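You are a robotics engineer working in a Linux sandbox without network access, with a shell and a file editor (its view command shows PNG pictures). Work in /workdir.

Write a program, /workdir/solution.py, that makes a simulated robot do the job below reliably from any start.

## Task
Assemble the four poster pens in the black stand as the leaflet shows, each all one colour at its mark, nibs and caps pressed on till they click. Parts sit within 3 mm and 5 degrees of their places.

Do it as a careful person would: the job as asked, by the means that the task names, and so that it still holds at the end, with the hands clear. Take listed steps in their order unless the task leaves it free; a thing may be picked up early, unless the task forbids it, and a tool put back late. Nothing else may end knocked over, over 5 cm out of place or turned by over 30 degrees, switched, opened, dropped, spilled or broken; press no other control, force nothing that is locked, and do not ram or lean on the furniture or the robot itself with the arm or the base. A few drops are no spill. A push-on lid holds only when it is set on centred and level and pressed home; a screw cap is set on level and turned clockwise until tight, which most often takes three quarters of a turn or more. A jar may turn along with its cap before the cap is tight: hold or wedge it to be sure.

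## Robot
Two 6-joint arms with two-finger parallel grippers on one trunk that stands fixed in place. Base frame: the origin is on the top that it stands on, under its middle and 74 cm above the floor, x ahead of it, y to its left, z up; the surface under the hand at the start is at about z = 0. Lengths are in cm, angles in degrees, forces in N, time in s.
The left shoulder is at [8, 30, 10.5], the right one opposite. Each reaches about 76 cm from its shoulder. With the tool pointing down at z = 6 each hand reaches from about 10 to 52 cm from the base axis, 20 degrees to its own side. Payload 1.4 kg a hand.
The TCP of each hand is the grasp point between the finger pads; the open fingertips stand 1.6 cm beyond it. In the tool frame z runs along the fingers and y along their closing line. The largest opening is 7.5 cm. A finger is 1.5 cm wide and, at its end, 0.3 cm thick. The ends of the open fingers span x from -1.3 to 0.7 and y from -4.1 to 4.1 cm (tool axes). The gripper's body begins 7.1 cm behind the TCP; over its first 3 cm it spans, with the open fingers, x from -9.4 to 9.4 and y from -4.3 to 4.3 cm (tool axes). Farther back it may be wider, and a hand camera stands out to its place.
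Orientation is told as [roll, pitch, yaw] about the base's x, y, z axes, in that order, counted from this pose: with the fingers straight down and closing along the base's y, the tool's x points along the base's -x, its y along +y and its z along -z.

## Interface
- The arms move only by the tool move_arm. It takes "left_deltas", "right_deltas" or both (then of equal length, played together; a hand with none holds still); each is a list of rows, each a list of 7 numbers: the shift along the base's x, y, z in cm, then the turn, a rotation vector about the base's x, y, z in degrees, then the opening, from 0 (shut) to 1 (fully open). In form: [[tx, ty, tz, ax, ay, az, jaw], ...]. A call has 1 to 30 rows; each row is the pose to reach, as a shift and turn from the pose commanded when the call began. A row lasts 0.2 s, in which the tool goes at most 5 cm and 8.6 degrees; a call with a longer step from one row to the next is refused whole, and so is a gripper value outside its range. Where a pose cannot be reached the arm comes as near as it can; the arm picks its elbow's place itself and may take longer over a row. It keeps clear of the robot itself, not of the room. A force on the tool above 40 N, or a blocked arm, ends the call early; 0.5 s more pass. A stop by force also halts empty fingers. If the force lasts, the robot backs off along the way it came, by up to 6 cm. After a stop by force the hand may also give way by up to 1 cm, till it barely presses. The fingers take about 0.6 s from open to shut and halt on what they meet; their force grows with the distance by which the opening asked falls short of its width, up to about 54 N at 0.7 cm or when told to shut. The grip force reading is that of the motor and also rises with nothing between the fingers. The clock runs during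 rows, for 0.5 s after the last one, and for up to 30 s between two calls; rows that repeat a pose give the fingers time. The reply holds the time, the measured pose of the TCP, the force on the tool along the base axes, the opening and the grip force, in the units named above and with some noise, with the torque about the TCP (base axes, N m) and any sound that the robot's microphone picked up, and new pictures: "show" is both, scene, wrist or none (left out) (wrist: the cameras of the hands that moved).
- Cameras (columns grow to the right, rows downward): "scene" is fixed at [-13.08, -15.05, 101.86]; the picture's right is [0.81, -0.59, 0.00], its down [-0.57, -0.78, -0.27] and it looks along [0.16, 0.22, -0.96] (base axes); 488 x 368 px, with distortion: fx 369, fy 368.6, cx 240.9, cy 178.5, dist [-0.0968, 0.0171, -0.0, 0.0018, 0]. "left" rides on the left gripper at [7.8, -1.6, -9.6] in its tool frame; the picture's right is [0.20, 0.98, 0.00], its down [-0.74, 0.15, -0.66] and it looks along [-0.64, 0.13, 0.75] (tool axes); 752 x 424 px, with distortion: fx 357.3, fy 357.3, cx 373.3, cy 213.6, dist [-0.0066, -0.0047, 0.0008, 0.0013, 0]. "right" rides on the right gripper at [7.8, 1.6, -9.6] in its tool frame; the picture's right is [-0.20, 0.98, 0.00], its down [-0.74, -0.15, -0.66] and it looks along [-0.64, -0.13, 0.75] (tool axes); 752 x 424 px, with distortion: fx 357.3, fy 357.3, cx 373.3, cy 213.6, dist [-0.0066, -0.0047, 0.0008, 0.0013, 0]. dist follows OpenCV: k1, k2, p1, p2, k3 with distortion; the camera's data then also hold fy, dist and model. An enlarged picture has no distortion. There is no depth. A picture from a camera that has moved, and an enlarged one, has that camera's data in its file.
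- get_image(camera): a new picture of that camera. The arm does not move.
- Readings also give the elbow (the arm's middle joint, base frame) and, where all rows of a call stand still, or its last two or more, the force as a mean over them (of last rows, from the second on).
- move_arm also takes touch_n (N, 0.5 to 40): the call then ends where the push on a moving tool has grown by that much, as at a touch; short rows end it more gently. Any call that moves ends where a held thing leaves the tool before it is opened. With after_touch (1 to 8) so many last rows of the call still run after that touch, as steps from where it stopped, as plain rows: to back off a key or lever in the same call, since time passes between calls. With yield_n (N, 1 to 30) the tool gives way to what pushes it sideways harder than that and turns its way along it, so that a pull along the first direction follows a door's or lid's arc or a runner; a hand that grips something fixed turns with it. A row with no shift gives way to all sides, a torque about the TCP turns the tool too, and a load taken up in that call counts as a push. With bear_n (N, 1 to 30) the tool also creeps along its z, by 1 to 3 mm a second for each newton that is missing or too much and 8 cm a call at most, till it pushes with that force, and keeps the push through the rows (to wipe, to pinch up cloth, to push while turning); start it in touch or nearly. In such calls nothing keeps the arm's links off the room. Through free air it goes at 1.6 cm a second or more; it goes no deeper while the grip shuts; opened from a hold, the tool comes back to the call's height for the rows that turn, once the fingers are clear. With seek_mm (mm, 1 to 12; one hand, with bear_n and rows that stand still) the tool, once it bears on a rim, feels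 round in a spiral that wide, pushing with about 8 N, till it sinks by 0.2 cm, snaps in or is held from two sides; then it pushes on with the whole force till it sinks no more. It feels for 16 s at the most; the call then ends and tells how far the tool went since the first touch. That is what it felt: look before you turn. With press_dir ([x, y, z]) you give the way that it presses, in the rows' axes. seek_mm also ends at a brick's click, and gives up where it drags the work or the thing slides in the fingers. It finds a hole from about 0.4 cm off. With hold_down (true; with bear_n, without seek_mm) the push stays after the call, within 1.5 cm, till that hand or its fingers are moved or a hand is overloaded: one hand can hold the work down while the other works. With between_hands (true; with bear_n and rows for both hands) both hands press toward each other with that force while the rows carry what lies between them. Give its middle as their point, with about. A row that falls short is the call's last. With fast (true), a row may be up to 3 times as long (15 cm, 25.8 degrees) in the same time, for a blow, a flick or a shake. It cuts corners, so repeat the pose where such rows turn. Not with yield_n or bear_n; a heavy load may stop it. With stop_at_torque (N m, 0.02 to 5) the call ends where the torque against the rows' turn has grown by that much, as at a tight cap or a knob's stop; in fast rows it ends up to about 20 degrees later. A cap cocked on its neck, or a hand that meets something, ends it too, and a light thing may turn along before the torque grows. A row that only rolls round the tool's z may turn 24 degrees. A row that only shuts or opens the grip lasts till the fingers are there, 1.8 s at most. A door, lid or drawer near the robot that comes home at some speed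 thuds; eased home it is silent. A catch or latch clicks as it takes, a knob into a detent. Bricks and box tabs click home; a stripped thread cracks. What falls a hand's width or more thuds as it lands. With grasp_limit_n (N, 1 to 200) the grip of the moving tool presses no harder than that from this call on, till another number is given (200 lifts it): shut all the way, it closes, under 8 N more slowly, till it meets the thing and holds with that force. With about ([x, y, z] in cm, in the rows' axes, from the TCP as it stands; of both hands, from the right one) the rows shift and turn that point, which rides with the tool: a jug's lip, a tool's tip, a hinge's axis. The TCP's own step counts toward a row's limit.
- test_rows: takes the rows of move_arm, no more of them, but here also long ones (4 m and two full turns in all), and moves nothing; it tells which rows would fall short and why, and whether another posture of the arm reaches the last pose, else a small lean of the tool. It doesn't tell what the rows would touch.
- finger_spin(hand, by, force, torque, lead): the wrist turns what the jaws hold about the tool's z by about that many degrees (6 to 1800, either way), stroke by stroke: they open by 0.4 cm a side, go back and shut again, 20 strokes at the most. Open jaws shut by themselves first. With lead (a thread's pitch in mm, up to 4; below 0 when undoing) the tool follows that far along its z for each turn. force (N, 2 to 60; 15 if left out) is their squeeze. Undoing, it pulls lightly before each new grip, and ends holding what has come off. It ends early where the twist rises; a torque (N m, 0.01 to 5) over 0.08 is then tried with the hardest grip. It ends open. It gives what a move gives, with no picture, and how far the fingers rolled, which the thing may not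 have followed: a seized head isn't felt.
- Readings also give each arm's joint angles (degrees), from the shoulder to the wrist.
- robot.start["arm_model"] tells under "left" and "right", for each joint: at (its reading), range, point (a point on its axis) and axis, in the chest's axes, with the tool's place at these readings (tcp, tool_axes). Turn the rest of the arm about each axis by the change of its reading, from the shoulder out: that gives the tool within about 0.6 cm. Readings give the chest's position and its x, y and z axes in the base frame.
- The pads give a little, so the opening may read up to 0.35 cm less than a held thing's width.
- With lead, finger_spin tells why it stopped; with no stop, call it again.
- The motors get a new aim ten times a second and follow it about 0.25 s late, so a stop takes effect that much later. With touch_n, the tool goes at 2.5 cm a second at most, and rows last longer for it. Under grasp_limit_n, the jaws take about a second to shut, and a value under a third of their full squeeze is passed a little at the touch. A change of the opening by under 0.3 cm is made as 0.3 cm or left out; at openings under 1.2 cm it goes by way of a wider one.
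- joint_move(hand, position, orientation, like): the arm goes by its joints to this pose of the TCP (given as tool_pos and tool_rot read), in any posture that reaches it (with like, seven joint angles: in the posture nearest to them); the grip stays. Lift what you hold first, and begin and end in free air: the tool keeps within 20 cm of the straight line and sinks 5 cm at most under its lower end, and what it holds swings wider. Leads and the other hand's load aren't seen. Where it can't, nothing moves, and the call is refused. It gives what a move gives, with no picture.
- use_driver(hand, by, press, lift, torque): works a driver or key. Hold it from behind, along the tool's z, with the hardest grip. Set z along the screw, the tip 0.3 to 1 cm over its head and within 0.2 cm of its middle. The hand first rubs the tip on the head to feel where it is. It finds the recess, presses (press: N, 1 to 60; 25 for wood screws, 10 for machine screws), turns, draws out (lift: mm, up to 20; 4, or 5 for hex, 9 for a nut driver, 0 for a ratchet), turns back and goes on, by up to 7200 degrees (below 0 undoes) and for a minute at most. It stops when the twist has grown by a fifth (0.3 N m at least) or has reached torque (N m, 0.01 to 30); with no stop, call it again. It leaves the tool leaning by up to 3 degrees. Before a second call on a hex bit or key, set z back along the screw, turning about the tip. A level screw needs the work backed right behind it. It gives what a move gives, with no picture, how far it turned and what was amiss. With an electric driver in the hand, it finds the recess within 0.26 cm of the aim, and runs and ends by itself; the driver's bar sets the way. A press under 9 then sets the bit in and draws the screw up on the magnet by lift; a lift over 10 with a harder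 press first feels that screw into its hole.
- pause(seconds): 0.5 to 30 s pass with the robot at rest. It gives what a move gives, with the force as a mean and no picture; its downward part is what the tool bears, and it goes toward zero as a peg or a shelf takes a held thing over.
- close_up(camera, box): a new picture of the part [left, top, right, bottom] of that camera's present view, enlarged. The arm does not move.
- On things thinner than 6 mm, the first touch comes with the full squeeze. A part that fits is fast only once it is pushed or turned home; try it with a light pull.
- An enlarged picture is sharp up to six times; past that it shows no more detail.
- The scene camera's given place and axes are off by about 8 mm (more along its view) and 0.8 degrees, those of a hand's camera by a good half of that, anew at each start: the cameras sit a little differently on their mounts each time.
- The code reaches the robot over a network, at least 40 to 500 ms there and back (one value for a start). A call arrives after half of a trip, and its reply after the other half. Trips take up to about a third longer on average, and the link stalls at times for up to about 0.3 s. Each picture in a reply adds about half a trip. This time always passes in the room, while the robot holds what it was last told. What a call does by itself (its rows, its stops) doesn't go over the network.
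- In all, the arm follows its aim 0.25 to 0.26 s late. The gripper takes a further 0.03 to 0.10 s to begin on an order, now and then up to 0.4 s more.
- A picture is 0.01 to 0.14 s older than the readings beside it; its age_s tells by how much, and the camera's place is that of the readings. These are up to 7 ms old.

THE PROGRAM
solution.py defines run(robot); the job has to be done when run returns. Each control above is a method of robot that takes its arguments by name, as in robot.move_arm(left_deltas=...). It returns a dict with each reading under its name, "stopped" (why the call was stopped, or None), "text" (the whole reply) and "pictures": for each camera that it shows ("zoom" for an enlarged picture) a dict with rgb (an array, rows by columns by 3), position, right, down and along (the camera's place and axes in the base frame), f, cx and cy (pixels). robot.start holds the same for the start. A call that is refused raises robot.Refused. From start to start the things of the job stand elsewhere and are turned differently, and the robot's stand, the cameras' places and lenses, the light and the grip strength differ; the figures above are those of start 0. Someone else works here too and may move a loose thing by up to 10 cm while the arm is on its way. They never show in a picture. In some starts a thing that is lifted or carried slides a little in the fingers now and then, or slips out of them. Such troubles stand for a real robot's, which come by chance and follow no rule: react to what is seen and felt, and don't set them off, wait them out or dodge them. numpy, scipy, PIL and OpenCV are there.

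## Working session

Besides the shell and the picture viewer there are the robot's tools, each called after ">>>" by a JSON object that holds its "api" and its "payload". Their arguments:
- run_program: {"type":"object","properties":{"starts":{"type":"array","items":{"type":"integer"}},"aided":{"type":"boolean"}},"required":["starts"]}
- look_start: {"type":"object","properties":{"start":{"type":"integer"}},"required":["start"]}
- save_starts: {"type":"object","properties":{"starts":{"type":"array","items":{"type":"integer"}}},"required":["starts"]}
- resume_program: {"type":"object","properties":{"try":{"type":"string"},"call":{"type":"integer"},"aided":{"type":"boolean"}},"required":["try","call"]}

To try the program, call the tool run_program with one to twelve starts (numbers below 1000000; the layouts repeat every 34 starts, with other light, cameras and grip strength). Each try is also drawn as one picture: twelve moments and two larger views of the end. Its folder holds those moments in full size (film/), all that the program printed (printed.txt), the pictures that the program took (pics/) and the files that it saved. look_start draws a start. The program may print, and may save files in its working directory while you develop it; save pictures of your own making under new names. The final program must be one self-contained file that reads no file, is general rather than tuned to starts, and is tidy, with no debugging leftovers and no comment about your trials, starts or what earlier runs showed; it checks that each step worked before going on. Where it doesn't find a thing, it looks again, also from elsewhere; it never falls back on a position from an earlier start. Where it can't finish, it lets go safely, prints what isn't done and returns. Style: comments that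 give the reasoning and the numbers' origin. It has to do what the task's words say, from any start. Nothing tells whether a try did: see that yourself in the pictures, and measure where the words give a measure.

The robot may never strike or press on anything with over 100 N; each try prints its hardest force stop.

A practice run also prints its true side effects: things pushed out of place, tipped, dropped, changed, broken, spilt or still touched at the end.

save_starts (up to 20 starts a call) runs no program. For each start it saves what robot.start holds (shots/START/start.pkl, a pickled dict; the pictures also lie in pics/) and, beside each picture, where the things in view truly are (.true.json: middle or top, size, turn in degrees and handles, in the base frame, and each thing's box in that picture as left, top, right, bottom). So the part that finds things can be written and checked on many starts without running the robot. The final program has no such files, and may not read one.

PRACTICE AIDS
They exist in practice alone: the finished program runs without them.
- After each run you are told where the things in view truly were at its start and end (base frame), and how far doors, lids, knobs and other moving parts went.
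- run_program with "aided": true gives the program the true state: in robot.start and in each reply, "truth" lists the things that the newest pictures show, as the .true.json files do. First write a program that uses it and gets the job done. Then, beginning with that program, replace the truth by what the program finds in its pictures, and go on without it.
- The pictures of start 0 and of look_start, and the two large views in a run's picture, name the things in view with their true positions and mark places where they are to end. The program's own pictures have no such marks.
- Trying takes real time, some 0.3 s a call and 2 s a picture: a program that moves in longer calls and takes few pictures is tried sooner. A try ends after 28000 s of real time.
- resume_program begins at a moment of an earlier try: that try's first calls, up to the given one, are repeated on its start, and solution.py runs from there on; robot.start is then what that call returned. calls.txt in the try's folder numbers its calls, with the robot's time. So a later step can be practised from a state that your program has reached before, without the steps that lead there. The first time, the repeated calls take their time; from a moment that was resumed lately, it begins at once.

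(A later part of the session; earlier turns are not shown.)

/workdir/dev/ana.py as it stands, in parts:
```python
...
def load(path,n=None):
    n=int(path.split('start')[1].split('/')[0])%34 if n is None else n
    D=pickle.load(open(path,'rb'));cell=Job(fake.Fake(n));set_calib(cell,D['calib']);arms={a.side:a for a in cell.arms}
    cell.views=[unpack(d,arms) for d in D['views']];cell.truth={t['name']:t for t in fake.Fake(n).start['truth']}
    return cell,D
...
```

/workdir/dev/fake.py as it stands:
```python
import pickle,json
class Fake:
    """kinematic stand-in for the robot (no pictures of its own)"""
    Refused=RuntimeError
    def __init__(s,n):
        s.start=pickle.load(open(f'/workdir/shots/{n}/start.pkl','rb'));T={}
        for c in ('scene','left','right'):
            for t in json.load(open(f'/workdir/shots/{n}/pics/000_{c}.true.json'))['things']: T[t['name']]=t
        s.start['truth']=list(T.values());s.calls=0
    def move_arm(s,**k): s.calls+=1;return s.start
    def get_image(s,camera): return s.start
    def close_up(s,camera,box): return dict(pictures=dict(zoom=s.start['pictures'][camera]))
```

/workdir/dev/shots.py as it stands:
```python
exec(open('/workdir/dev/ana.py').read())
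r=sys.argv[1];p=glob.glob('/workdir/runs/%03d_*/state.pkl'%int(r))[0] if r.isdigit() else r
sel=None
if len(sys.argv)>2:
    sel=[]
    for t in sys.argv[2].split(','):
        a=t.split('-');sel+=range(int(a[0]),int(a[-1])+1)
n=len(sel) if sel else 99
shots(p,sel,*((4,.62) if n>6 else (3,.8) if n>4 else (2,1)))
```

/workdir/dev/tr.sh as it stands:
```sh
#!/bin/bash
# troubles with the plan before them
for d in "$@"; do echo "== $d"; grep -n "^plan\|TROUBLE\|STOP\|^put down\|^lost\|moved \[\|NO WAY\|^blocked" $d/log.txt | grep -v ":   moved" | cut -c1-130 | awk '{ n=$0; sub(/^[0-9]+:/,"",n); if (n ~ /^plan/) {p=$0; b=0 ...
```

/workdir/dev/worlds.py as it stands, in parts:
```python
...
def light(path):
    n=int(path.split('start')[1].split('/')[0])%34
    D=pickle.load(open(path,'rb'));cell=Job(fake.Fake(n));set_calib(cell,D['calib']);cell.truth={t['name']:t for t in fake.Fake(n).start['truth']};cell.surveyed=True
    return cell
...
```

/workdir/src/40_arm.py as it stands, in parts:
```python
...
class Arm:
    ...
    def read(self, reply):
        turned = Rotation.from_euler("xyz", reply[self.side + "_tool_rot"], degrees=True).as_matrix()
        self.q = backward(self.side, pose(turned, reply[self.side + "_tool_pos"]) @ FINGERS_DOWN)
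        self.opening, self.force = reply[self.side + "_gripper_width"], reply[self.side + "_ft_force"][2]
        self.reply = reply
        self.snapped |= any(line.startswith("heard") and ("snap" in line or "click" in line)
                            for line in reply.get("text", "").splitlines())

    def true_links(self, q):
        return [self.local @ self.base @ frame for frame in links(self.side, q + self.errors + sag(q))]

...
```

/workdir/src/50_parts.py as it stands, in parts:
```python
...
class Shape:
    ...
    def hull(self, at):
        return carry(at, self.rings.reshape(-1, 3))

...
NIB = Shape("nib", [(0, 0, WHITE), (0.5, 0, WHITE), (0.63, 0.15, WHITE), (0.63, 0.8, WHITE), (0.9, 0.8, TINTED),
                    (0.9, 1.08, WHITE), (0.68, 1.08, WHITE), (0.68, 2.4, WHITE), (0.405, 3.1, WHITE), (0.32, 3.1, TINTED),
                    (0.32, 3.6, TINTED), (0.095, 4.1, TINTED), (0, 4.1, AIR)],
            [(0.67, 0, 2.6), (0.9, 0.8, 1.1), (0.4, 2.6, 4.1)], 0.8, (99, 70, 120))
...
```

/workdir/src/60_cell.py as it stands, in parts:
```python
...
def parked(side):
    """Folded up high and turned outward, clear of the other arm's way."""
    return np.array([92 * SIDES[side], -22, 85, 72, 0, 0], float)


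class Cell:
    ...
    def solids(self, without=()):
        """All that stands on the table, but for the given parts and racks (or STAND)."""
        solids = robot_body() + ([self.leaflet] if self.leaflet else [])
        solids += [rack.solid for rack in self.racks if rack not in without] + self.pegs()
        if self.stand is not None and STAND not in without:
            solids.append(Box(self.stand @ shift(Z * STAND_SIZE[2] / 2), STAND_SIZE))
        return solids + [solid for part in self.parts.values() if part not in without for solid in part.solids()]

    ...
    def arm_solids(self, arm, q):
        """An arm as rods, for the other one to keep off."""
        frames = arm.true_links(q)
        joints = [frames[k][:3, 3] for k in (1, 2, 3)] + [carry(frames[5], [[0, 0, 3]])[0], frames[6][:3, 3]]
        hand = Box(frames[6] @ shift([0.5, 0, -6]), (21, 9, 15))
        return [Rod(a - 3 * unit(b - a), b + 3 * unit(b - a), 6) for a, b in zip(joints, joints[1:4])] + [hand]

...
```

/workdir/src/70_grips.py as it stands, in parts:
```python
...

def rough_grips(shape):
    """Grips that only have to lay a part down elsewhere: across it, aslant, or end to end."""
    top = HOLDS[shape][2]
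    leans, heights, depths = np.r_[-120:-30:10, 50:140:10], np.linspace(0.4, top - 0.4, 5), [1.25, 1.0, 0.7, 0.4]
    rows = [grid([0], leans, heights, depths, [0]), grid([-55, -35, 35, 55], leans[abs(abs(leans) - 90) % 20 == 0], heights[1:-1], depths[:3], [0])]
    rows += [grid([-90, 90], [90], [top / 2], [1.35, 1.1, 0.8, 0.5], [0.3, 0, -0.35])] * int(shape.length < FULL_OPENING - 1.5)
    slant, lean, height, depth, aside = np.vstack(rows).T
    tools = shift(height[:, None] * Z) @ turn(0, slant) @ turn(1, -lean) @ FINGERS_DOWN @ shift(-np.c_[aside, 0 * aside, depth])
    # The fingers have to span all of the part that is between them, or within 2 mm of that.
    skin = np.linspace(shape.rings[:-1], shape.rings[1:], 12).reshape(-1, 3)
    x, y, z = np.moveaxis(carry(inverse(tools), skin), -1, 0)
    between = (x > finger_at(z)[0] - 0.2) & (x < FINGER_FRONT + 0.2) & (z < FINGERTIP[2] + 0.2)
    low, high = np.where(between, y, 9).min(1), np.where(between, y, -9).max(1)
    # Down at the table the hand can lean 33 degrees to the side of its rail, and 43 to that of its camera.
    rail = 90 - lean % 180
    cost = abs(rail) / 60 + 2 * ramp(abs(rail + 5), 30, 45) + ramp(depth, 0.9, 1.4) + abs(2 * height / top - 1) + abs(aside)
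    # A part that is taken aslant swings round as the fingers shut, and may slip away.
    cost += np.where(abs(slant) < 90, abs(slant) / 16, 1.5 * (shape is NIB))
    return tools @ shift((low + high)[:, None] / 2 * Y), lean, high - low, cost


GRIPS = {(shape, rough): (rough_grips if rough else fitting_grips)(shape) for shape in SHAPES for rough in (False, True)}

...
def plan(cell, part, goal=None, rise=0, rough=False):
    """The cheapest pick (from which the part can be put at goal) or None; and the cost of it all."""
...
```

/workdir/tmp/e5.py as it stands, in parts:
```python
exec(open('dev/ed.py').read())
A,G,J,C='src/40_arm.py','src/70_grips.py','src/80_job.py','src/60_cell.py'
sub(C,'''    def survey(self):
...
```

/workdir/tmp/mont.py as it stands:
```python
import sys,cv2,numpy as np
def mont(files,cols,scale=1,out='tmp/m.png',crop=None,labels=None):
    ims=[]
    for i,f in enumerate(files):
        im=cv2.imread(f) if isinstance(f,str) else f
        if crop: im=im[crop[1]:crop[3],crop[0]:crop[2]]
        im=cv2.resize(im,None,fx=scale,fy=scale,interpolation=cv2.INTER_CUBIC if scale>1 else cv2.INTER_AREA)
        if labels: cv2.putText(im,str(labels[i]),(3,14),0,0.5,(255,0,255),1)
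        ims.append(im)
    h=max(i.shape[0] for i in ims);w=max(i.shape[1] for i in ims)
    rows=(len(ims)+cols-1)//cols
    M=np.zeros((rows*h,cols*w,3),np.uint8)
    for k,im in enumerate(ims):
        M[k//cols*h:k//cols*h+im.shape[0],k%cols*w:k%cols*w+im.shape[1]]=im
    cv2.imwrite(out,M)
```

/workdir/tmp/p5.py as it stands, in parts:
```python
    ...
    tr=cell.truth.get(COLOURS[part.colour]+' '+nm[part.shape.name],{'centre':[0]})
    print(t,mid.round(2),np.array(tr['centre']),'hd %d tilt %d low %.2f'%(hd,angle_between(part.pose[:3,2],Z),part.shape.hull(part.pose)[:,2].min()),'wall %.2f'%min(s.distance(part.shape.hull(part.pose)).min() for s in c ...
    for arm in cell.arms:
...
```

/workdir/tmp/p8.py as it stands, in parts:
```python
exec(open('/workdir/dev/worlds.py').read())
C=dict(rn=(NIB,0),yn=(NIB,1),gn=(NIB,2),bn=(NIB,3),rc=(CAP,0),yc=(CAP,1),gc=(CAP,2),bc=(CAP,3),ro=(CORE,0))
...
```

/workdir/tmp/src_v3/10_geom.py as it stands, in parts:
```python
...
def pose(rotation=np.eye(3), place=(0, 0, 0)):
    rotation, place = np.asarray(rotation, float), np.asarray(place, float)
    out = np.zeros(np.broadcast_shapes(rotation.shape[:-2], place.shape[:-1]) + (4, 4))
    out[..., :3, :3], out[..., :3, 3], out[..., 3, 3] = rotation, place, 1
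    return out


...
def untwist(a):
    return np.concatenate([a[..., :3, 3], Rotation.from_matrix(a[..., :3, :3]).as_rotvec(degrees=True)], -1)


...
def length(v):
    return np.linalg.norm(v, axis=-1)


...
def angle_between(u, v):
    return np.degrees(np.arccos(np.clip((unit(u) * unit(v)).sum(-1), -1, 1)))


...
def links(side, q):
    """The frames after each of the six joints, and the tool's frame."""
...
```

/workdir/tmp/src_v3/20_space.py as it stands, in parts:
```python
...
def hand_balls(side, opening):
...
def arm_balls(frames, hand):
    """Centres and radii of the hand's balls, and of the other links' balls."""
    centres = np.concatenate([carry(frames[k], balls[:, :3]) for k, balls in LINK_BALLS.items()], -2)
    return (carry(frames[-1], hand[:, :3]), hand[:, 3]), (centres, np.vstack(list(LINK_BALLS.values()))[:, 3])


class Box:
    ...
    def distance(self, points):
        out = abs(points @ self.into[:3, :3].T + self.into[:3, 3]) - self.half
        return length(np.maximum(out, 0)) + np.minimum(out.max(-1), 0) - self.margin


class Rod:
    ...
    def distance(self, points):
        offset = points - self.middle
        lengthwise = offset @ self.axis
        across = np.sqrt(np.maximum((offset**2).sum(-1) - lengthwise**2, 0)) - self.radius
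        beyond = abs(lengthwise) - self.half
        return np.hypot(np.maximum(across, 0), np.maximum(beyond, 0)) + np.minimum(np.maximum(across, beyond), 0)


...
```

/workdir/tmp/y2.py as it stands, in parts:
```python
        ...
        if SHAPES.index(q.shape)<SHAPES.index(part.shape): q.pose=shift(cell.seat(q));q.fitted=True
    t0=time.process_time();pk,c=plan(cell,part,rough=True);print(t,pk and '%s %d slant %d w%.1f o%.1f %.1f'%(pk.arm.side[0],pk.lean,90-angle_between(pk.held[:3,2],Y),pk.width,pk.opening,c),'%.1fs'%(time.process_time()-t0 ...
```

```bash
cd /workdir; dev/tr.sh runs/030_start{40,61,82}; tail -22 runs/030_start40/log.txt | cut -c1-250
```

```text
== runs/030_start40
2:STOP [] stopped in row 30 (right hand): the arm was blocked; the commanded pose is now the measured one [ 82.79 -24.01 128.44  1
3:TROUBLE the right arm found no free way 
5:STOP [] stopped in row 14 (right hand): the arm was blocked; the commanded pose is now the measured one [-92. -22.  85.  72.   0
6:TROUBLE the right arm found no free way 
9:STOP ['right hand out of reach, approached as far as the arm can: row 22 (row 22: the arm would meet the other arm; short by 1.6
10:TROUBLE the right arm found no free way 
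== runs/030_start61
328:plan red nib  right lean 73 open 2.66 cost 3.91 7.48 [2.01 0.   1.78] BLOCKED3
392:plan yellow nib rough None None
393:TROUBLE there is no grip for the yellow nib 
411:plan green nib  left lean -65 open 2.66 cost 6.77 11.43
412:put down green nib [29.   12.9   1.06] [-0.   -0.99 -0.16] 8.4 0.6
414:plan green nib  left lean 67 open 2.66 cost 5.68 7.29 [1.91 0.   2.09] BLOCKED3
414:plan green nib  left lean 67 open 2.66 cost 5.68 7.29
446:TROUBLE the left arm cannot reach 
447:TROUBLE the hand has no room to put the green nib in 
456:plan green nib  left lean 67 open 2.66 cost 7.87 11.99
457:put down green nib [23.52 -8.62  1.06] [-0.99  0.   -0.16] 8.58 0.6
475:plan blue nib  None None
476:put down blue nib [30.75 -3.11  1.06] [-0.86 -0.49 -0.16] 8.22 0.6
521:plan yellow nib rough None None
522:TROUBLE there is no grip for the yellow nib 
580:plan yellow nib rough None None
581:TROUBLE there is no grip for the yellow nib 
583:plan yellow nib rough None None
584:TROUBLE there is no grip for the yellow nib 
594:plan yellow nib rough None None
595:TROUBLE there is no grip for the yellow nib 
597:plan yellow nib rough None None
598:TROUBLE there is no grip for the yellow nib 
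610:plan yellow nib rough None None
611:TROUBLE there is no grip for the yellow nib 
613:plan yellow nib rough None None
614:TROUBLE there is no grip for the yellow nib 
727:plan yellow nib rough None None
728:TROUBLE there is no grip for the yellow nib 
740:plan yellow nib rough None None
741:TROUBLE there is no grip for the yellow nib 
743:plan yellow nib rough None None
744:TROUBLE there is no grip for the yellow nib 
== runs/030_start82
128:plan red barrel  left lean 13 open 3.10 cost 0.24 0.25 [1.02 0.   8.4 ] BLOCKED3
128:plan red barrel  left lean 13 open 3.10 cost 0.24 0.25
182:TROUBLE the red barrel does not go in 
441:plan red nib  right lean -59 open 2.66 cost 5.52 6.78
442:put down red nib [ 20.49 -32.2    1.06] [ 0.49  0.86 -0.16] 7.4 0.6
499:plan yellow nib  right lean 91 open 2.66 cost 4.33 9.60
500:put down yellow nib [ 21.5  -28.42   1.06] [-0.   -0.99 -0.16] 6.49 0.6
502:plan yellow nib  right lean 79 open 2.66 cost 3.99 5.46
512:STOP [] stopped in row 8 (right hand): the held thing left the tool; the commanded pose is now the measured one [ 37.94 -25.01
513:TROUBLE the right arm found no free way 
514:lost yellow nib
535:plan yellow nib rough None None
536:TROUBLE there is no grip for the yellow nib 
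556:plan yellow nib rough None None
557:TROUBLE there is no grip for the yellow nib 
559:plan yellow nib rough None None
560:TROUBLE there is no grip for the yellow nib 
582:plan yellow nib rough None None
583:TROUBLE there is no grip for the yellow nib 
585:plan yellow nib rough None None
586:TROUBLE there is no grip for the yellow nib 
600:plan yellow nib rough None None
601:TROUBLE there is no grip for the yellow nib 
603:plan yellow nib rough None None
604:TROUBLE there is no grip for the yellow nib 
649:plan red cap  right lean 73 open 3.25 cost 2.28 2.92
650:put down red cap [ 20.5  -28.71   0.98] [ 0.5  -0.87  0.  ] 5.66 0.6
709:plan green cap  right lean 73 open 3.25 cost 2.28 3.79
710:put down green cap [ 20.5  -32.18   0.98] [0.5  0.87 0.  ] 6.03 0.6
772:plan yellow nib rough None None
773:TROUBLE there is no grip for the yellow nib 
799:plan yellow nib rough None None
800:TROUBLE there is no grip for the yellow nib 
802:plan yellow nib rough None None
803:TROUBLE there is no grip for the yellow nib 
  TEXT stopped in row 30 (right hand): the arm was blocked; the commanded pose is now the measured one
STOP [] stopped in row 30 (right hand): the arm was blocked; the commanded pose is now the measured one [ 82.79 -24.01 128.44  11.85 -18.35 -86.67]
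TROUBLE the right arm found no free way 
  TEXT stopped in row 14 (right hand): the arm was blocked; the commanded pose is now the measured one
STOP [] stopped in row 14 (right hand): the arm was blocked; the commanded pose is now the measured one [-92. -22.  85.  72.   0.   0.]
TROUBLE the right arm found no free way 
resync [-0.14 -0.35 -0.04 -0.1  -0.41 -0.21]
  TEXT right hand out of reach, approached as far as the arm can: row 22 (row 22: the arm would meet the other arm; short by 1.6 cm and 5.0 degrees)
STOP ['right hand out of reach, approached as far as the arm can: row 22 (row 22: the arm would meet the other arm; short by 1.6 cm and 5.0 degrees)'] None [ 80.23  38.28  30.93  74.74 -21.21 106.45]
TROUBLE the right arm found no free way 
resync [ 0.17 -0.37  0.58 -0.2  -0.28  0.02]
```

View /workdir/runs/030_start55/film.png

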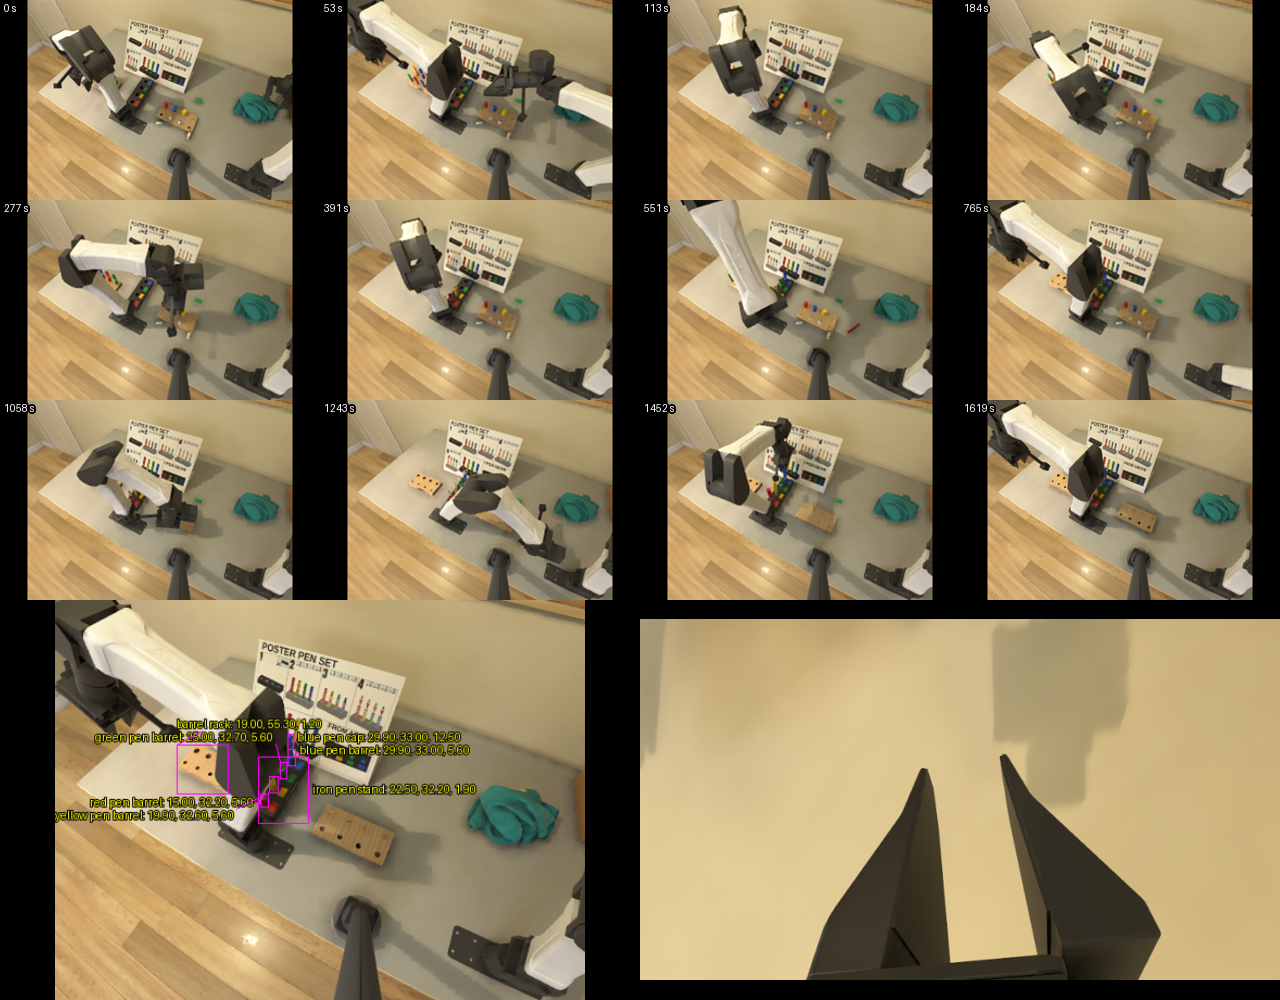

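View /workdir/runs/030_start40/film.png

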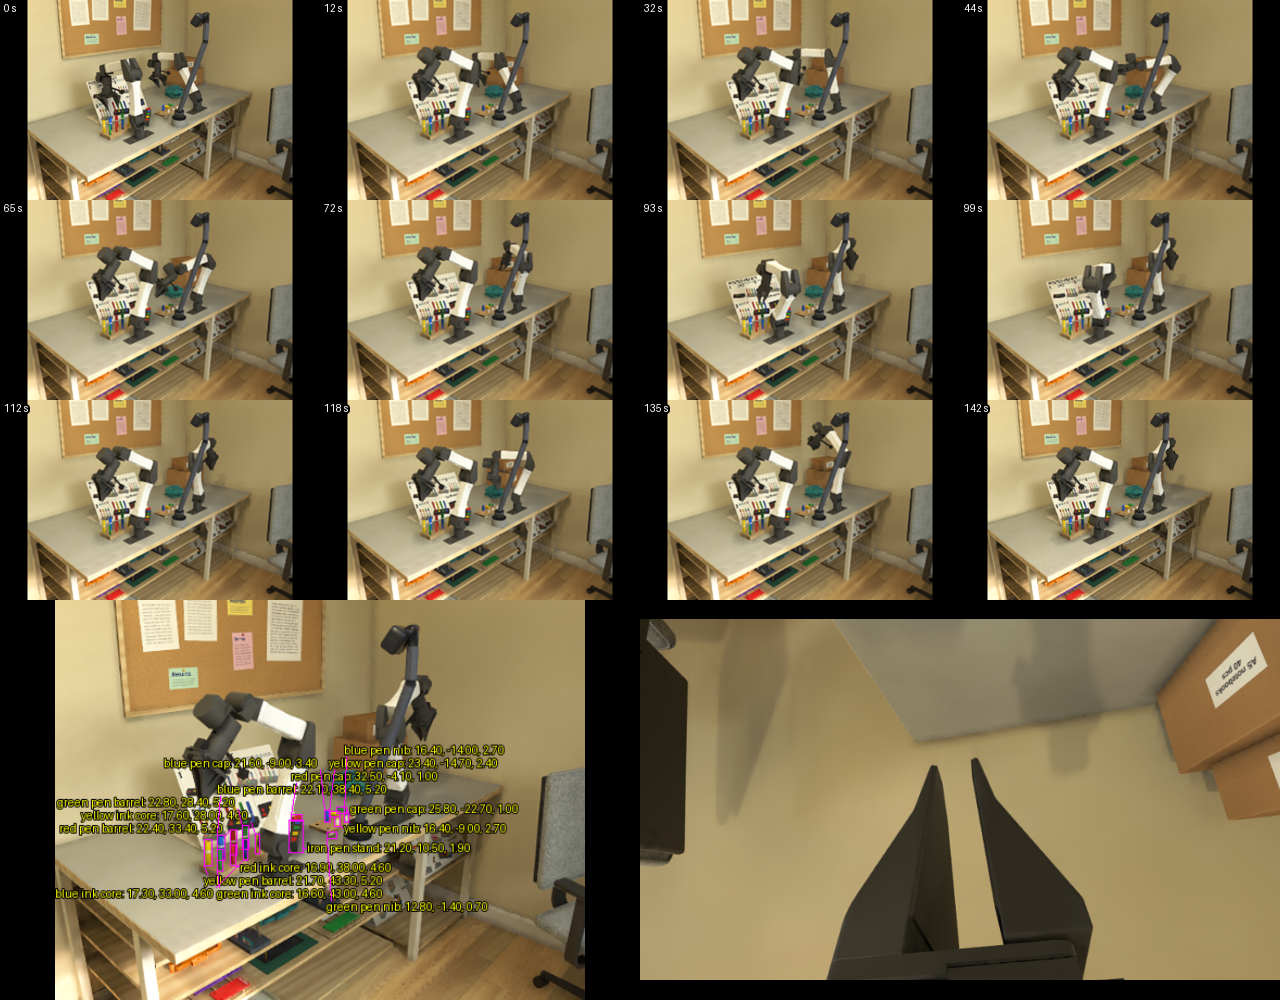

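```bash
cd /workdir && tail -32 runs/030_start40/calls.txt | cut -c1-160; cat > tmp/z1.py <<'E'
exec(open('/workdir/dev/ana.py').read())
cell,D=load('runs/030_start40/state.pkl')
for t in D['trace'][-22:]: print(t[0],t[1].round(),t[2].round(),t[4],t[5])
for a in cell.arms: print(a.errors,untwist(a.base))
print(cell.stand)
E
python3 tmp/z1.py
```

```text
20 45.8 s move_arm
21 46.0 s get_image
22 46.5 s close_up
23 53.0 s move_arm
24 53.2 s get_image
25 53.8 s close_up
26 64.5 s move_arm
27 71.8 s move_arm
28 75.8 s move_arm
29 81.1 s move_arm
30 81.3 s get_image
31 81.7 s close_up
32 85.0 s move_arm
33 85.2 s get_image
34 85.7 s close_up
35 93.4 s move_arm
36 98.1 s move_arm
37 98.3 s get_image
38 98.8 s close_up
39 105.9 s move_arm
40 106.1 s get_image
41 106.6 s close_up
42 111.9 s move_arm
43 118.3 s move_arm
44 119.2 s joint_move
45 119.5 s get_image
46 120.0 s close_up
47 127.7 s move_arm
48 134.6 s move_arm
49 139.3 s move_arm
50 140.3 s joint_move
51 141.4 s move_arm
right [ 1. 24. 73. 77.  0. -1.] [ 1. 24. 73. 77.  0. -1.] 14.1 [-0.3, 0.4, 0.4]
right [ 1. 24. 73. 77.  0. -1.] [ 1. 24. 73. 77.  0. -0.] 16.1 [0.3, 0.2, -0.3]
right [-92. -22.  85.  72.   0.   0.] [-91. -21.  84.  72.  -0.   0.] 24.7 [1.1, -1.0, 1.6]
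right [ 29.   4.  86.  78.  19. -47.] [ 29.   4.  86.  78.  19. -47.] 31.9 [-1.3, -1.1, -1.1]
right [ 53.   9.  87.  80.  23. -56.] [ 52.   9.  86.  78.  23. -56.] 34.0 [1.1, 0.1, 0.4]
right [ 58. -34. 131.  -9.  22.  81.] [ 58. -35. 131.  -9.  21.  80.] 43.8 [0.1, -0.5, 0.6]
right [ 59. -35. 149. -14.  23.  99.] [ 59. -35. 149. -14.  23.  99.] 45.8 [-0.5, 0.1, 0.4]
right [ 71.  35.  31.  84.   2. 114.] [ 71.  34.  31.  79.   2. 113.] 53.0 [-1.5, -4.5, -3.3]
right [ 83. -24. 128.  12. -18. -87.] [ 83. -23. 128.  12. -18. -86.] 64.5 [-0.3, 0.1, 0.3]
right [-38. -27. 100.  52.  -1. -29.] [-38. -27. 101.  52.   0. -29.] 71.8 [1.6, 0.9, -0.8]
right [-92. -22.  85.  72.   0.   0.] [-91. -21.  85.  72.  -0.  -0.] 75.8 [1.1, 0.2, 0.4]
left [ 85.   4. 100.  80. -32.  97.] [ 85.   3. 100.  79. -31.  98.] 81.1 [-0.4, 0.2, 0.7]
left [ 75. -33. 126.  83. -31.  81.] [ 74. -32. 125.  82. -31.  82.] 85.0 [0.7, 0.9, 0.6]
left [-13. -34. 116.  82.   6. -37.] [-12. -34. 116.  82.   5. -37.] 93.4 [-0.2, 1.2, -0.8]
left [ -65.  -24.  119.   84.   29. -104.] [ -64.  -24.  119.   84.   29. -105.] 98.1 [0.4, -1.2, 0.7]
left [  83.    1.   91.   83.  -12. -106.] [  83.    1.   91.   83.  -12. -105.] 105.9 [0.0, -1.2, -0.4]
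left [ 92. -22.  85.  72.   0.   0.] [ 91. -22.  85.  72.  -0.   0.] 111.9 [0.3, -0.5, 0.1]
right [ 43. -26. 112.  79.  19.  -3.] [ 44. -27. 111.  79.  18.  -4.] 118.3 [-0.3, 0.2, -0.5]
right [ 80.  38.  31.  75. -21. 106.] [ 79.  36.  33.  76. -20. 102.] 127.7 [-0.7, 0.4, 0.8]
right [  0.  -8.  45.  80. -13.  53.] [  3.  -9.  47.  79. -15.  53.] 134.6 [-0.1, -1.5, 2.1]
right [-92. -22.  85.  72.   0.   0.] [-91. -23.  87.  71.  -1.   0.] 139.3 [-0.2, 0.1, 1.1]
left [ 92. -22.  85.  72.   0.   0.] [ 92. -22.  85.  72.  -0.  -0.] 141.4 [0.6, 0.5, 0.0]
[-0.   -0.02 -0.01  0.1  -0.    0.  ] [ 0.08 -0.    0.03 -0.   -0.04 -0.  ]
[-0.15  0.01  0.24  8.1   2.92 -0.95] [ 3.49 -0.78 -0.42 -0.04  0.06 -0.  ]
[[ 0.61  0.79  0.   21.98]
 [-0.79  0.61  0.   10.43]
 [ 0.    0.    1.    0.  ]
 [ 0.    0.    0.    1.  ]]
```

```bash
cd /workdir && cat > tmp/z2.py <<'E'
exec(open('/workdir/dev/ana.py').read())
for f in sorted(glob.glob('runs/02[5-9]_*/state.pkl')+glob.glob('runs/03*/state.pkl')):
    D=pickle.load(open(f,'rb'));s=f.split('/')[1]
    for side,(e,b,m,fm) in D['calib']['arms'].items():
        T=[t for t in D['trace'] if t[0]==side];q=np.array([t[2] for t in T]);c=np.array([t[1] for t in T])
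        if abs(e).max()>3.5 or length(b[:3,3])>2: print(s,side,e,untwist(b)[:3],'max q4 %.0f cmd %.0f'%(q[:,3].max(),c[:,3].max()))
print(len(glob.glob('runs/02[5-9]_*/state.pkl')+glob.glob('runs/03*/state.pkl')))
E
python3 tmp/z2.py; cat src/45_calib.py; grep -l "was blocked" runs/*/log.txt; python3 -c "
import pickle;s=pickle.load(open('shots/0/start.pkl','rb'));print([(j['range']) for j in s['arm_model']['right']['joints']] if 'joints' in s['arm_model']['right'] else s['arm_model']['right'])"
```

```text
025_start0 left [-0.7  -0.22 -0.09 -2.4   1.5  -3.85] [-0.41 -0.2   0.04] max q4 83 cmd 84
025_start3 left [ 0.06  0.89 -0.08  0.87 -0.39  6.62] [ 0.68  0.35 -0.19] max q4 84 cmd 84
025_start3 right [ 0.38  0.97  0.16 -2.14 -1.14 -3.73] [-0.16 -0.35 -0.25] max q4 82 cmd 82
026_start11 left [-0.3   0.6   0.35 -4.23 -1.92  2.35] [-0.14  0.34 -0.03] max q4 83 cmd 83
026_start13 right [-0.03  0.27  0.05 -5.01  0.62 -0.23] [-0.72 -0.    0.13] max q4 83 cmd 83
026_start14 right [-0.72  0.9  -0.11 -0.45  2.83 -4.  ] [-0.27 -0.38 -0.29] max q4 83 cmd 83
026_start15 left [ 0.19  0.17  0.14 -0.2   0.1  -4.36] [ 0.01 -0.04 -0.17] max q4 84 cmd 84
026_start15 right [-0.33 -0.21  0.15  0.36  0.5  -5.51] [ 0.17  0.05 -0.2 ] max q4 82 cmd 82
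026_start6 right [-0.87  0.12  0.29  9.14  3.43  1.32] [ 1.49 -0.59 -0.86] max q4 79 cmd 82
027_start21 right [ 0.23  0.16 -0.1  -2.94 -0.05 -4.49] [-0.6   0.09 -0.03] max q4 83 cmd 83
027_start23 right [-0.04  0.45 -0.46  0.98 -3.68 -0.75] [ 0.27  0.1  -0.35] max q4 82 cmd 82
027_start6 right [-0.64 -0.23  0.35  9.64  3.16  1.44] [ 1.56 -0.42 -1.2 ] max q4 80 cmd 80
028_start29 right [ 0.07  0.36 -0.22 -0.81  1.02 -3.85] [ 0.12 -0.29 -0.2 ] max q4 82 cmd 82
028_start30 right [ 0.4   0.58 -0.51 -4.46 -0.27 -1.93] [-0.73  0.03 -0.  ] max q4 83 cmd 83
028_start31 right [-0.51  0.17 -0.05  5.56 -0.49  0.57] [ 0.72 -0.09 -0.54] max q4 82 cmd 82
028_start32 left [-0.14 -0.2   0.36  3.62  1.03 -1.77] [ 0.2   0.14 -0.51] max q4 83 cmd 83
028_start32 right [ 0.23  0.46 -0.    3.49 -0.81 -3.53] [ 0.03 -0.08 -0.24] max q4 82 cmd 82
029_start35 left [ 0.07  0.61  0.44  3.62 -0.89 -0.67] [ 1.95  0.16 -0.53] max q4 85 cmd 85
029_start45 left [ 0.33  0.28  0.28 -3.78 -1.88  1.85] [-1.19  0.64 -0.11] max q4 87 cmd 86
029_start48 right [-0.97  1.21 -0.8   0.22  2.94 -4.48] [ 0.04 -0.51 -0.53] max q4 82 cmd 82
030_start37 left [-0.1   0.47  0.35  0.54 -0.24  6.9 ] [ 0.28  0.78 -0.08] max q4 84 cmd 84
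030_start37 right [ 0.28  1.34  0.47 -2.48 -0.93 -3.6 ] [-0.58 -0.02 -0.  ] max q4 84 cmd 84
030_start40 right [-0.15  0.01  0.24  8.1   2.92 -0.95] [ 3.49 -0.78 -0.42] max q4 79 cmd 84
030_start55 right [-0.23  0.24 -0.27 -2.97 -0.05 -3.79] [-1.34  0.19 -0.12] max q4 83 cmd 83
030_start66 left [-0.47 -0.13  0.38  3.55  1.05 -1.32] [ 1.75  0.13 -0.47] max q4 83 cmd 84
030_start66 right [ 0.32  0.46 -0.02  3.82 -0.88 -3.14] [ 1.7   0.02 -0.26] max q4 82 cmd 83
030_start79 left [ 0.42  0.12  1.22 -4.61 -1.74  2.25] [-1.19  0.61  0.28] max q4 86 cmd 86
030_start79 right [-0.21  1.31  0.23 -2.36 -0.48  3.89] [-0.62  0.47  0.14] max q4 83 cmd 83
030_start82 right [-0.91  0.99 -0.68  0.19  2.81 -4.8 ] [ 0.02 -0.57 -0.5 ] max q4 83 cmd 83
46

# ------------------------------------------------------------------------------------------------
# Calibration. A joint's reading is off by a nearly constant angle (at the wrist up to 10 degrees) and
# an arm's foot by some centimetres; pictures of the stand from different postures give both away.
# ------------------------------------------------------------------------------------------------

def calibrate(arms, marks, sightings):
    """Sets both arms' errors and camera mounts; gives the landmarks' poses and each sighting's misfit.

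    marks are the landmarks' rough poses. A sighting is a landmark's number, a view, the landmark's
    pose in that view's camera frame, and that pose's covariance."""
    numbers, views, seen, covariances = zip(*sightings)
    # Play in the gears is not modelled; it adds about 0.5 mm and 0.15 degrees.
    scales = np.linalg.inv(np.linalg.cholesky(np.array(covariances) + np.diag([0.05] * 3 + [0.15] * 3) ** 2))
    joints, foot, mount = [0.6, 0.6, 0.5, 4, 3, 3], [2.5, 1, 0.5, 0.3, 0.8, 0.01], [0.06] * 3 + [0.3] * 3
    spread = np.array(2 * (joints + foot + mount) + len(marks) * [9, 9, 30])
    q = np.array([view.q for view in views])

    def marks_at(x):
        moves = x[36:].reshape(-1, 3)
        return np.array(marks) @ shift(moves * [1, 1, 0]) @ turn(2, moves[:, 2])

    def misfits(x):
        cameras = np.zeros((len(views), 4, 4))
        for arm, own in zip(arms, x[:36].reshape(2, 3, 6)):
            middle = shift([6, 30 * SIDES[arm.side], 10.5])
            arm.errors, arm.base = own[0], middle @ twist(own[1]) @ inverse(middle)
            arm.mount = arm.finger_mount @ twist(own[2])
            mine = np.array([view.arm is arm for view in views])
            cameras[mine] = arm.true_tool(q[mine]) @ arm.mount
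        return (scales @ untwist(inverse(cameras @ np.array(seen)) @ marks_at(x)[list(numbers)])[..., None])[..., 0]

    def residuals(x):
        # In the starting posture the errors cancel at the TCP to about 2 mm; that ties the room to the robot.
        sighted = misfits(x).ravel()
        tied = [(arm.true_tool(arm.home) - forward(arm.side, arm.home))[:3, 3] / [0.3, 0.2, 0.15] for arm in arms]
        return np.concatenate([sighted, x / spread, *tied])

    x = np.zeros(len(spread))
    for loss in ("soft_l1", "cauchy"):
        x = least_squares(residuals, x, x_scale=spread, loss=loss, f_scale=3, max_nfev=40).x
    return marks_at(x), length(misfits(x))


def levelled(at, height=0.0):
    return shift([*at[:2, 3], height]) @ turn(2, np.degrees(np.arctan2(at[1, 0], at[0, 0])))


# ------------------------------------------------------------------------------------------------
# The leaflet (an obstacle, with pens printed on it) and the two wooden racks
# ------------------------------------------------------------------------------------------------

LEAFLET_WIDTH, LEAFLET_SLOPE = 42.0, 30.0


def rays_of(view, px):
    xy = (px - view.centre) / view.f
    for _ in range(2):
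        xy = xy + (px - view.pixels(np.c_[xy, np.ones(len(xy))])) / view.f
    return unit(np.c_[xy, np.ones(len(xy))]) @ view.camera[:3, :3].T


def textured_points(views):
    """Points in space of the picture features that two views share."""
    sift, matcher, features, cloud = cv2.SIFT_create(700), cv2.BFMatcher(), [], [np.zeros((0, 3))]
    for view in views:
        keys, codes = sift.detectAndCompute(cv2.cvtColor(view.rgb, cv2.COLOR_RGB2GRAY), None)
        if len(keys) > 10:
            features.append((view.camera[:3, 3], rays_of(view, np.array([k.pt for k in keys])), codes))
    for (eye, rays, codes), (other_eye, other_rays, other_codes) in itertools.combinations(features, 2):
        pairs = [(m.queryIdx, m.trainIdx) for m, n in matcher.knnMatch(codes, other_codes, 2)
                 if m.distance < 0.75 * n.distance]
        if not pairs:
            continue
        a, b = rays[np.array(pairs)[:, 0]], other_rays[np.array(pairs)[:, 1]]
        normal = np.cross(a, b)
        reach = np.cross(other_eye - eye, [b, a]) * normal / np.maximum((normal**2).sum(1, keepdims=True), 1e-9)
        here, there = eye + a * reach[0].sum(1)[:, None], other_eye + b * reach[1].sum(1)[:, None]
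        good = (length(here - there) < 0.4) & (length(normal) > 0.25) & (reach.sum(2) > 14).all(0)
        cloud.append((here + there)[good] / 2)
    return np.vstack(cloud)


def find_leaflet(views, random):
    """The leaflet as a slab: it is the one large printed plane that leans back and faces the robot."""
    cloud = textured_points(views)
    cloud = cloud[(cloud[:, 2] > 1) & (cloud[:, 2] < LEAFLET_SLOPE) & (abs(cloud[:, 0] - 45) < 25)]
    cloud = cloud[np.unique(np.round(cloud), axis=0, return_index=True)[1]]
    if len(cloud) < 40:
        return None
    a, b, c = cloud[random.integers(len(cloud), size=(3, 1500))]
    normals = unit(np.cross(b - a, c - a))
    near = (abs(((cloud - a[:, None]) * normals[:, None]).sum(-1)) < 0.5) & (abs(normals[:, :1]) > 0.5)
    on = near[near.sum(1).argmax()]
    if on.sum() < 40:
        return None
    for _ in range(3):
        middle = cloud[on].mean(0)
        normal = np.linalg.svd(cloud[on] - middle, full_matrices=False)[2][2]
        on = abs((cloud - middle) @ normal) < 0.5
    face = along(normal * -np.sign(normal[0]), middle)  # its x points down the slope
    low, high = np.percentile(carry(inverse(face), cloud[on])[:, 1], [2, 98])
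    foot, unseen = -middle[2] / face[2, 0], max(LEAFLET_WIDTH - (high - low), 2)
    return Box(face @ shift([foot - LEAFLET_SLOPE / 2, (low + high) / 2, -4]),
               (LEAFLET_SLOPE + 1, high - low + 2 * unseen, 8), 0.3)
runs/030_start40/log.txt
{'at': [0.37, 25.84, 0.0, 73.68, 81.91, 89.67, 0.26], 'range': [[-148.0, 173.0], [-88.0, 118.0], [0.0, 0.0], [2.0, 175.0], [-88.0, 88.0], [2.0, 178.0], [-118.0, 118.0]], 'point': [[6.0, -30.0, -4.09], [8.0, -29.98, 0.0], [8.0, -29.98, 0.0], [19.51, -29.91, 23.76], [44.66, -29.75, 25.63], [48.43, -29.73, 18.13], [44.39, -29.73, 14.7]], 'axis': [[0.0, 0.0, 1.0], [-0.0065, 1.0, 0.0], [0.0, 0.0, 0.0], [-0.0065, 1.0, 0.0], [-0.0065, 1.0, 0.0], [-0.9997, -0.0065, 0.0249], [-0.025, 0.0056, -0.9997]], 'slides': [False, False, False, False, False, False, False], 'tcp': [39.66, -29.67, 1.72], 'tool_axes': [[-0.9997, -0.0019, 0.025], [-0.0017, 1.0, 0.0056], [-0.025, 0.0056, -0.9997]]}
```

```bash
cd /workdir && cat > tmp/z3.py <<'E'
exec(open('/workdir/dev/worlds.py').read())
cell=light('runs/030_start40/state.pkl');a=cell.arms[1];l=cell.arms[0]
q=np.array([79,36,33,76,-20,102.]);
def gap(q):
    e=(l.errors,l.base);l.errors=np.zeros(6);l.base=np.eye(4);S=cell.arm_solids(l,parked('left'));l.errors,l.base=e
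    h,ar=arm_balls(links('right',q),hand_balls('right',1.5))
    h2,_=arm_balls(a.true_links(q),hand_balls('right',1.5))
    return [np.round((s.distance(h[0])-h[1]).min(),1) for s in S],[np.round((s.distance(h2[0])-h2[1]).min(),1) for s in S]
print(gap(q),gap(np.array([80.23,38.28,30.93,74.74,-21.21,106.45])),gap(np.array([71,34,31,79,2,113.])))
cell=light('runs/030_start61/state.pkl');p=cell.parts[NIB,1];print(p.pose[:3,3],p.pose[:3,2],'wall %.2f'%min(s.distance(p.shape.hull(p.pose)).min() for s in cell.solids([p])))
src=open('src/70_grips.py').read();f=src[src.index('def rough_grips'):src.index('GRIPS = {')]
for a,b in [('np.linspace(0.4, top - 0.4, 5)','np.linspace(2.4, 3.9, 5)'),('[-55, -35, 35, 55]','[-75,-65,-45,-20,20,45,65,75]'),('[0.3, 0, -0.35]','[.45,-.5,.15]')]:
    exec(f.replace(a,b));GRIPS[NIB,True]=rough_grips(NIB);pk,c=plan(cell,p,rough=True);print(b,pk and '%s %d slant %d w%.1f o%.1f %.1f'%(pk.arm.side[0],pk.lean,90-angle_between(pk.held[:3,2],Y),pk.width,pk.opening,c),pk and pk.held[:3,3])
E
python3 tmp/z3.py; sed -n 128,183p runs/030_start82/log.txt | cut -c1-200
```

```text
([np.float64(1.7), np.float64(1.1), np.float64(22.4), np.float64(17.5)], [np.float64(5.6), np.float64(5.1), np.float64(25.6), np.float64(20.9)]) ([np.float64(0.6), np.float64(0.3), np.float64(22.0), np.float64(16.3)], [np.float64(4.6), np.float64(4.3), np.float64(24.6), np.float64(19.8)]) ([np.float64(4.1), np.float64(3.9), np.float64(23.7), np.float64(21.1)], [np.float64(7.9), np.float64(7.3), np.float64(27.6), np.float64(24.2)])
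plan red barrel  left lean 13 open 3.10 cost 0.24 0.25 [1.02 0.   8.4 ]
anchor rack f1.00 n42 [ 0.17 -0.07  0.24  0.04  0.08 -0.11]
inspect #10 red barrel m0.95 f0.96 n202 [21.92 33.54  0.52] tilt 0.1
   rested [-0.04 -0.03  0.08]
pick lean 13 open 3.10 cost 0.48
   miss (-2 -6 -6) (7 6 4) (-4 4 -13) (-8 -4 12)
grip 1.73 28.3 [-0.08 -0.03  0.12]
   miss (3 -5 41) (0 -1 -7) (9 -2 -7)
anchor stand f1.00 n175 [-0.02 -0.01  0.03  0.13  0.01 -0.06]
anchor stand f1.00 n305 [ 0.   -0.01 -0.01 -0.01  0.02  0.03]
held #11 red barrel m0.86 f0.90 n191 [12.25  7.57  5.67] tilt 0.6
   moved in hand [-0.04  0.02 -0.05 -0.13  0.86 -0.  ] off [-0.16 -0.23  4.67]
   miss (13 -11 11) (-2 -1 5) (-15 -3 -7)
anchor stand f0.96 n118 [ 0.09 -0.02 -0.05  0.03  0.09  0.15]
held #12 red barrel m0.86 f0.91 n191 [12.46  7.8   4.16] tilt 0.4
   moved in hand [-0.   -0.    0.    0.01  0.02 -0.  ] off [0.06 0.   3.16]
   miss (-8 8 -12) (0 6 -2) (4 0 -18) (-1 -1 -46) (4 35 -42)
blocked
   miss (3 -8 -8) (-7 5 -32) (11 -8 3) (-4 20 -14) (-2 6 -14) (0 8 -43) (1 7 -42)
blocked
   miss (-7 -6 -10) (-2 23 -29) (7 -9 3) (5 -12 -3) (-4 -2 -15) (-4 -1 -44) (-8 35 -41)
blocked
   miss (1 8 -15) (6 -5 -3) (4 1 -7)
anchor stand f0.87 n119 [-0.04  0.03  0.01  0.03  0.03  0.06]
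held #13 red barrel m0.54 f0.59 n191 [12.47  7.96  4.2 ] tilt 0.3
   moved in hand [-0.2   0.01  0.09  0.04  0.36 -0.  ] off [0.06 0.16 3.2 ]
   miss (-5 -2 7) (-1 0 -23) (3 2 -50) (-2 6 -45)
blocked
   miss (2 -6 -5) (2 18 -31) (2 1 8) (1 5 1) (1 -3 -24) (3 -1 -51) (0 2 -44)
blocked
   miss (5 3 -5) (-4 -4 -15) (-6 10 -9) (10 -3 -3) (5 0 -20) (4 2 -50) (-4 23 -41)
blocked
   miss (3 4 6) (-2 12 -28) (-3 -11 -5)
anchor stand f0.89 n115 [ 0.01 -0.01 -0.01  0.03  0.03  0.04]
doubt #14 red barrel m0.42 f0.46 n191 [12.52  8.13  4.18] tilt 0.4
held #14 red barrel m0.89 f0.94 n186 [12.37  8.83  4.09] tilt 7.6
   moved in hand [-0.86 -0.03 -0.02 -0.29  7.57 -0.05] off [-0.04  1.03  3.09]
   miss (-7 0 8) (-5 3 -18) (-1 4 -47) (10 26 -14) (0 25 -43) (6 43 -39)
blocked
   miss (-14 5 -21) (-4 0 5) (4 -7 5) (2 -1 3) (-5 6 -14) (-3 8 -41) (0 11 -41)
blocked
   miss (-3 2 6) (-11 14 -35) (1 -7 5) (-4 0 -3) (-2 -2 -12) (-3 -3 -43) (2 17 -41)
blocked
   miss (-2 4 -21) (-3 4 -19) (-4 -1 5)
anchor stand f0.92 n115 [ 0.04  0.02  0.01 -0.   -0.02  0.  ]
held #15 red barrel m0.83 f0.87 n180 [12.38  8.55  4.13] tilt 3.0
   moved in hand [-0.59  0.01  0.15  0.22  3.12 -0.  ] off [-0.02  0.75  3.13]
   miss (-1 -10 2) (-2 14 -2) (1 13 -25) (1 12 -23) (3 14 -52) (2 48 -49)
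blocked
   miss (-2 -3 -20) (-5 6 -5) (2 -9 3) (-4 3 -11) (-7 17 -6) (-5 18 -21) (-10 16 -49) (-13 11 63)
blocked
   miss (-4 -7 -16) (2 11 -21) (4 -10 10) (2 4 -9) (-5 4 -25) (-3 9 -22) (0 11 -48)
blocked
   miss (0 4 -15)
TROUBLE the red barrel does not go in 
   miss (5 0 20)Traceback (most recent call last):
  File "/workdir/tmp/z3.py", line 10, in <module>
    cell=light('runs/030_start61/state.pkl');p=cell.parts[NIB,1];print(p.pose[:3,3],p.pose[:3,2],'wall %.2f'%min(s.distance(p.shape.hull(p.pose)).min() for s in cell.solids([p])))
                                                                       ~~~~~~^^^^^^
TypeError: 'NoneType' object is not subscriptable
```

```bash
cd /workdir && sed -n 183,205p runs/030_start82/log.txt | cut -c1-200; python3 dev/shots.py runs/030_start82/state.pkl 11-13,16
```

```text
   miss (5 0 20)
anchor stand f1.00 n115 [ 0.04  0.05 -0.01  0.14  0.04  0.1 ]
anchor stand f0.99 n225 [-0.   -0.01 -0.    0.03  0.01  0.05]
held #16 red barrel m0.84 f0.88 n177 [12.44  7.93  5.67] tilt 2.7
   moved in hand [-0.31  0.01 -0.05 -0.06  3.05 -0.  ] off [0.03 0.13 4.67]
   miss (-8 -15 15) (4 3 5) (4 -9 -11)
anchor stand f0.97 n119 [ 0.04 -0.01  0.01  0.04  0.03  0.05]
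held #17 red barrel m0.87 f0.91 n177 [12.32  7.88  4.16] tilt 0.2
   moved in hand [-0.01  0.    0.01  0.02 -0.09  0.  ] off [-0.09  0.08  3.16]
   miss (7 0 4) (-2 4 -6) (-2 -3 -8) (-4 6 12) (7 -3 3) (4 0 -1) (-3 4 -12)
in 0 [ 0.  0. -0.] [-0.04 -0.07  0.22] 0.8
   miss (-3 -13 18) (-2 -1 -7)
anchor stand f0.97 n98 [-0.07  0.02  0.02 -0.03 -0.08 -0.26]
check #18 red barrel m0.89 f0.92 n374 [12.47  7.63  1.08] tilt 0.2
   off [ 0.06 -0.16  0.08]
plan yellow barrel  left lean 13 open 3.10 cost 0.24 0.27 [1.02 0.   8.4 ]
anchor rack f1.00 n39 [ 0.01  0.11  0.05  0.01  0.02 -0.1 ]
inspect #19 yellow barrel m0.94 f0.96 n204 [21.67 43.43  0.8 ] tilt 0.4
   rested [ 0.13  0.02 -0.19]
pick lean 13 open 3.10 cost 0.88
   miss (-4 -4 -20) (9 -2 5) (-8 -11 -5) (7 4 -1)
grip 1.73 28.1 [0.05 0.14 0.06]
   miss (2 4 23) (15 18 11) (-3 -12 0)
```

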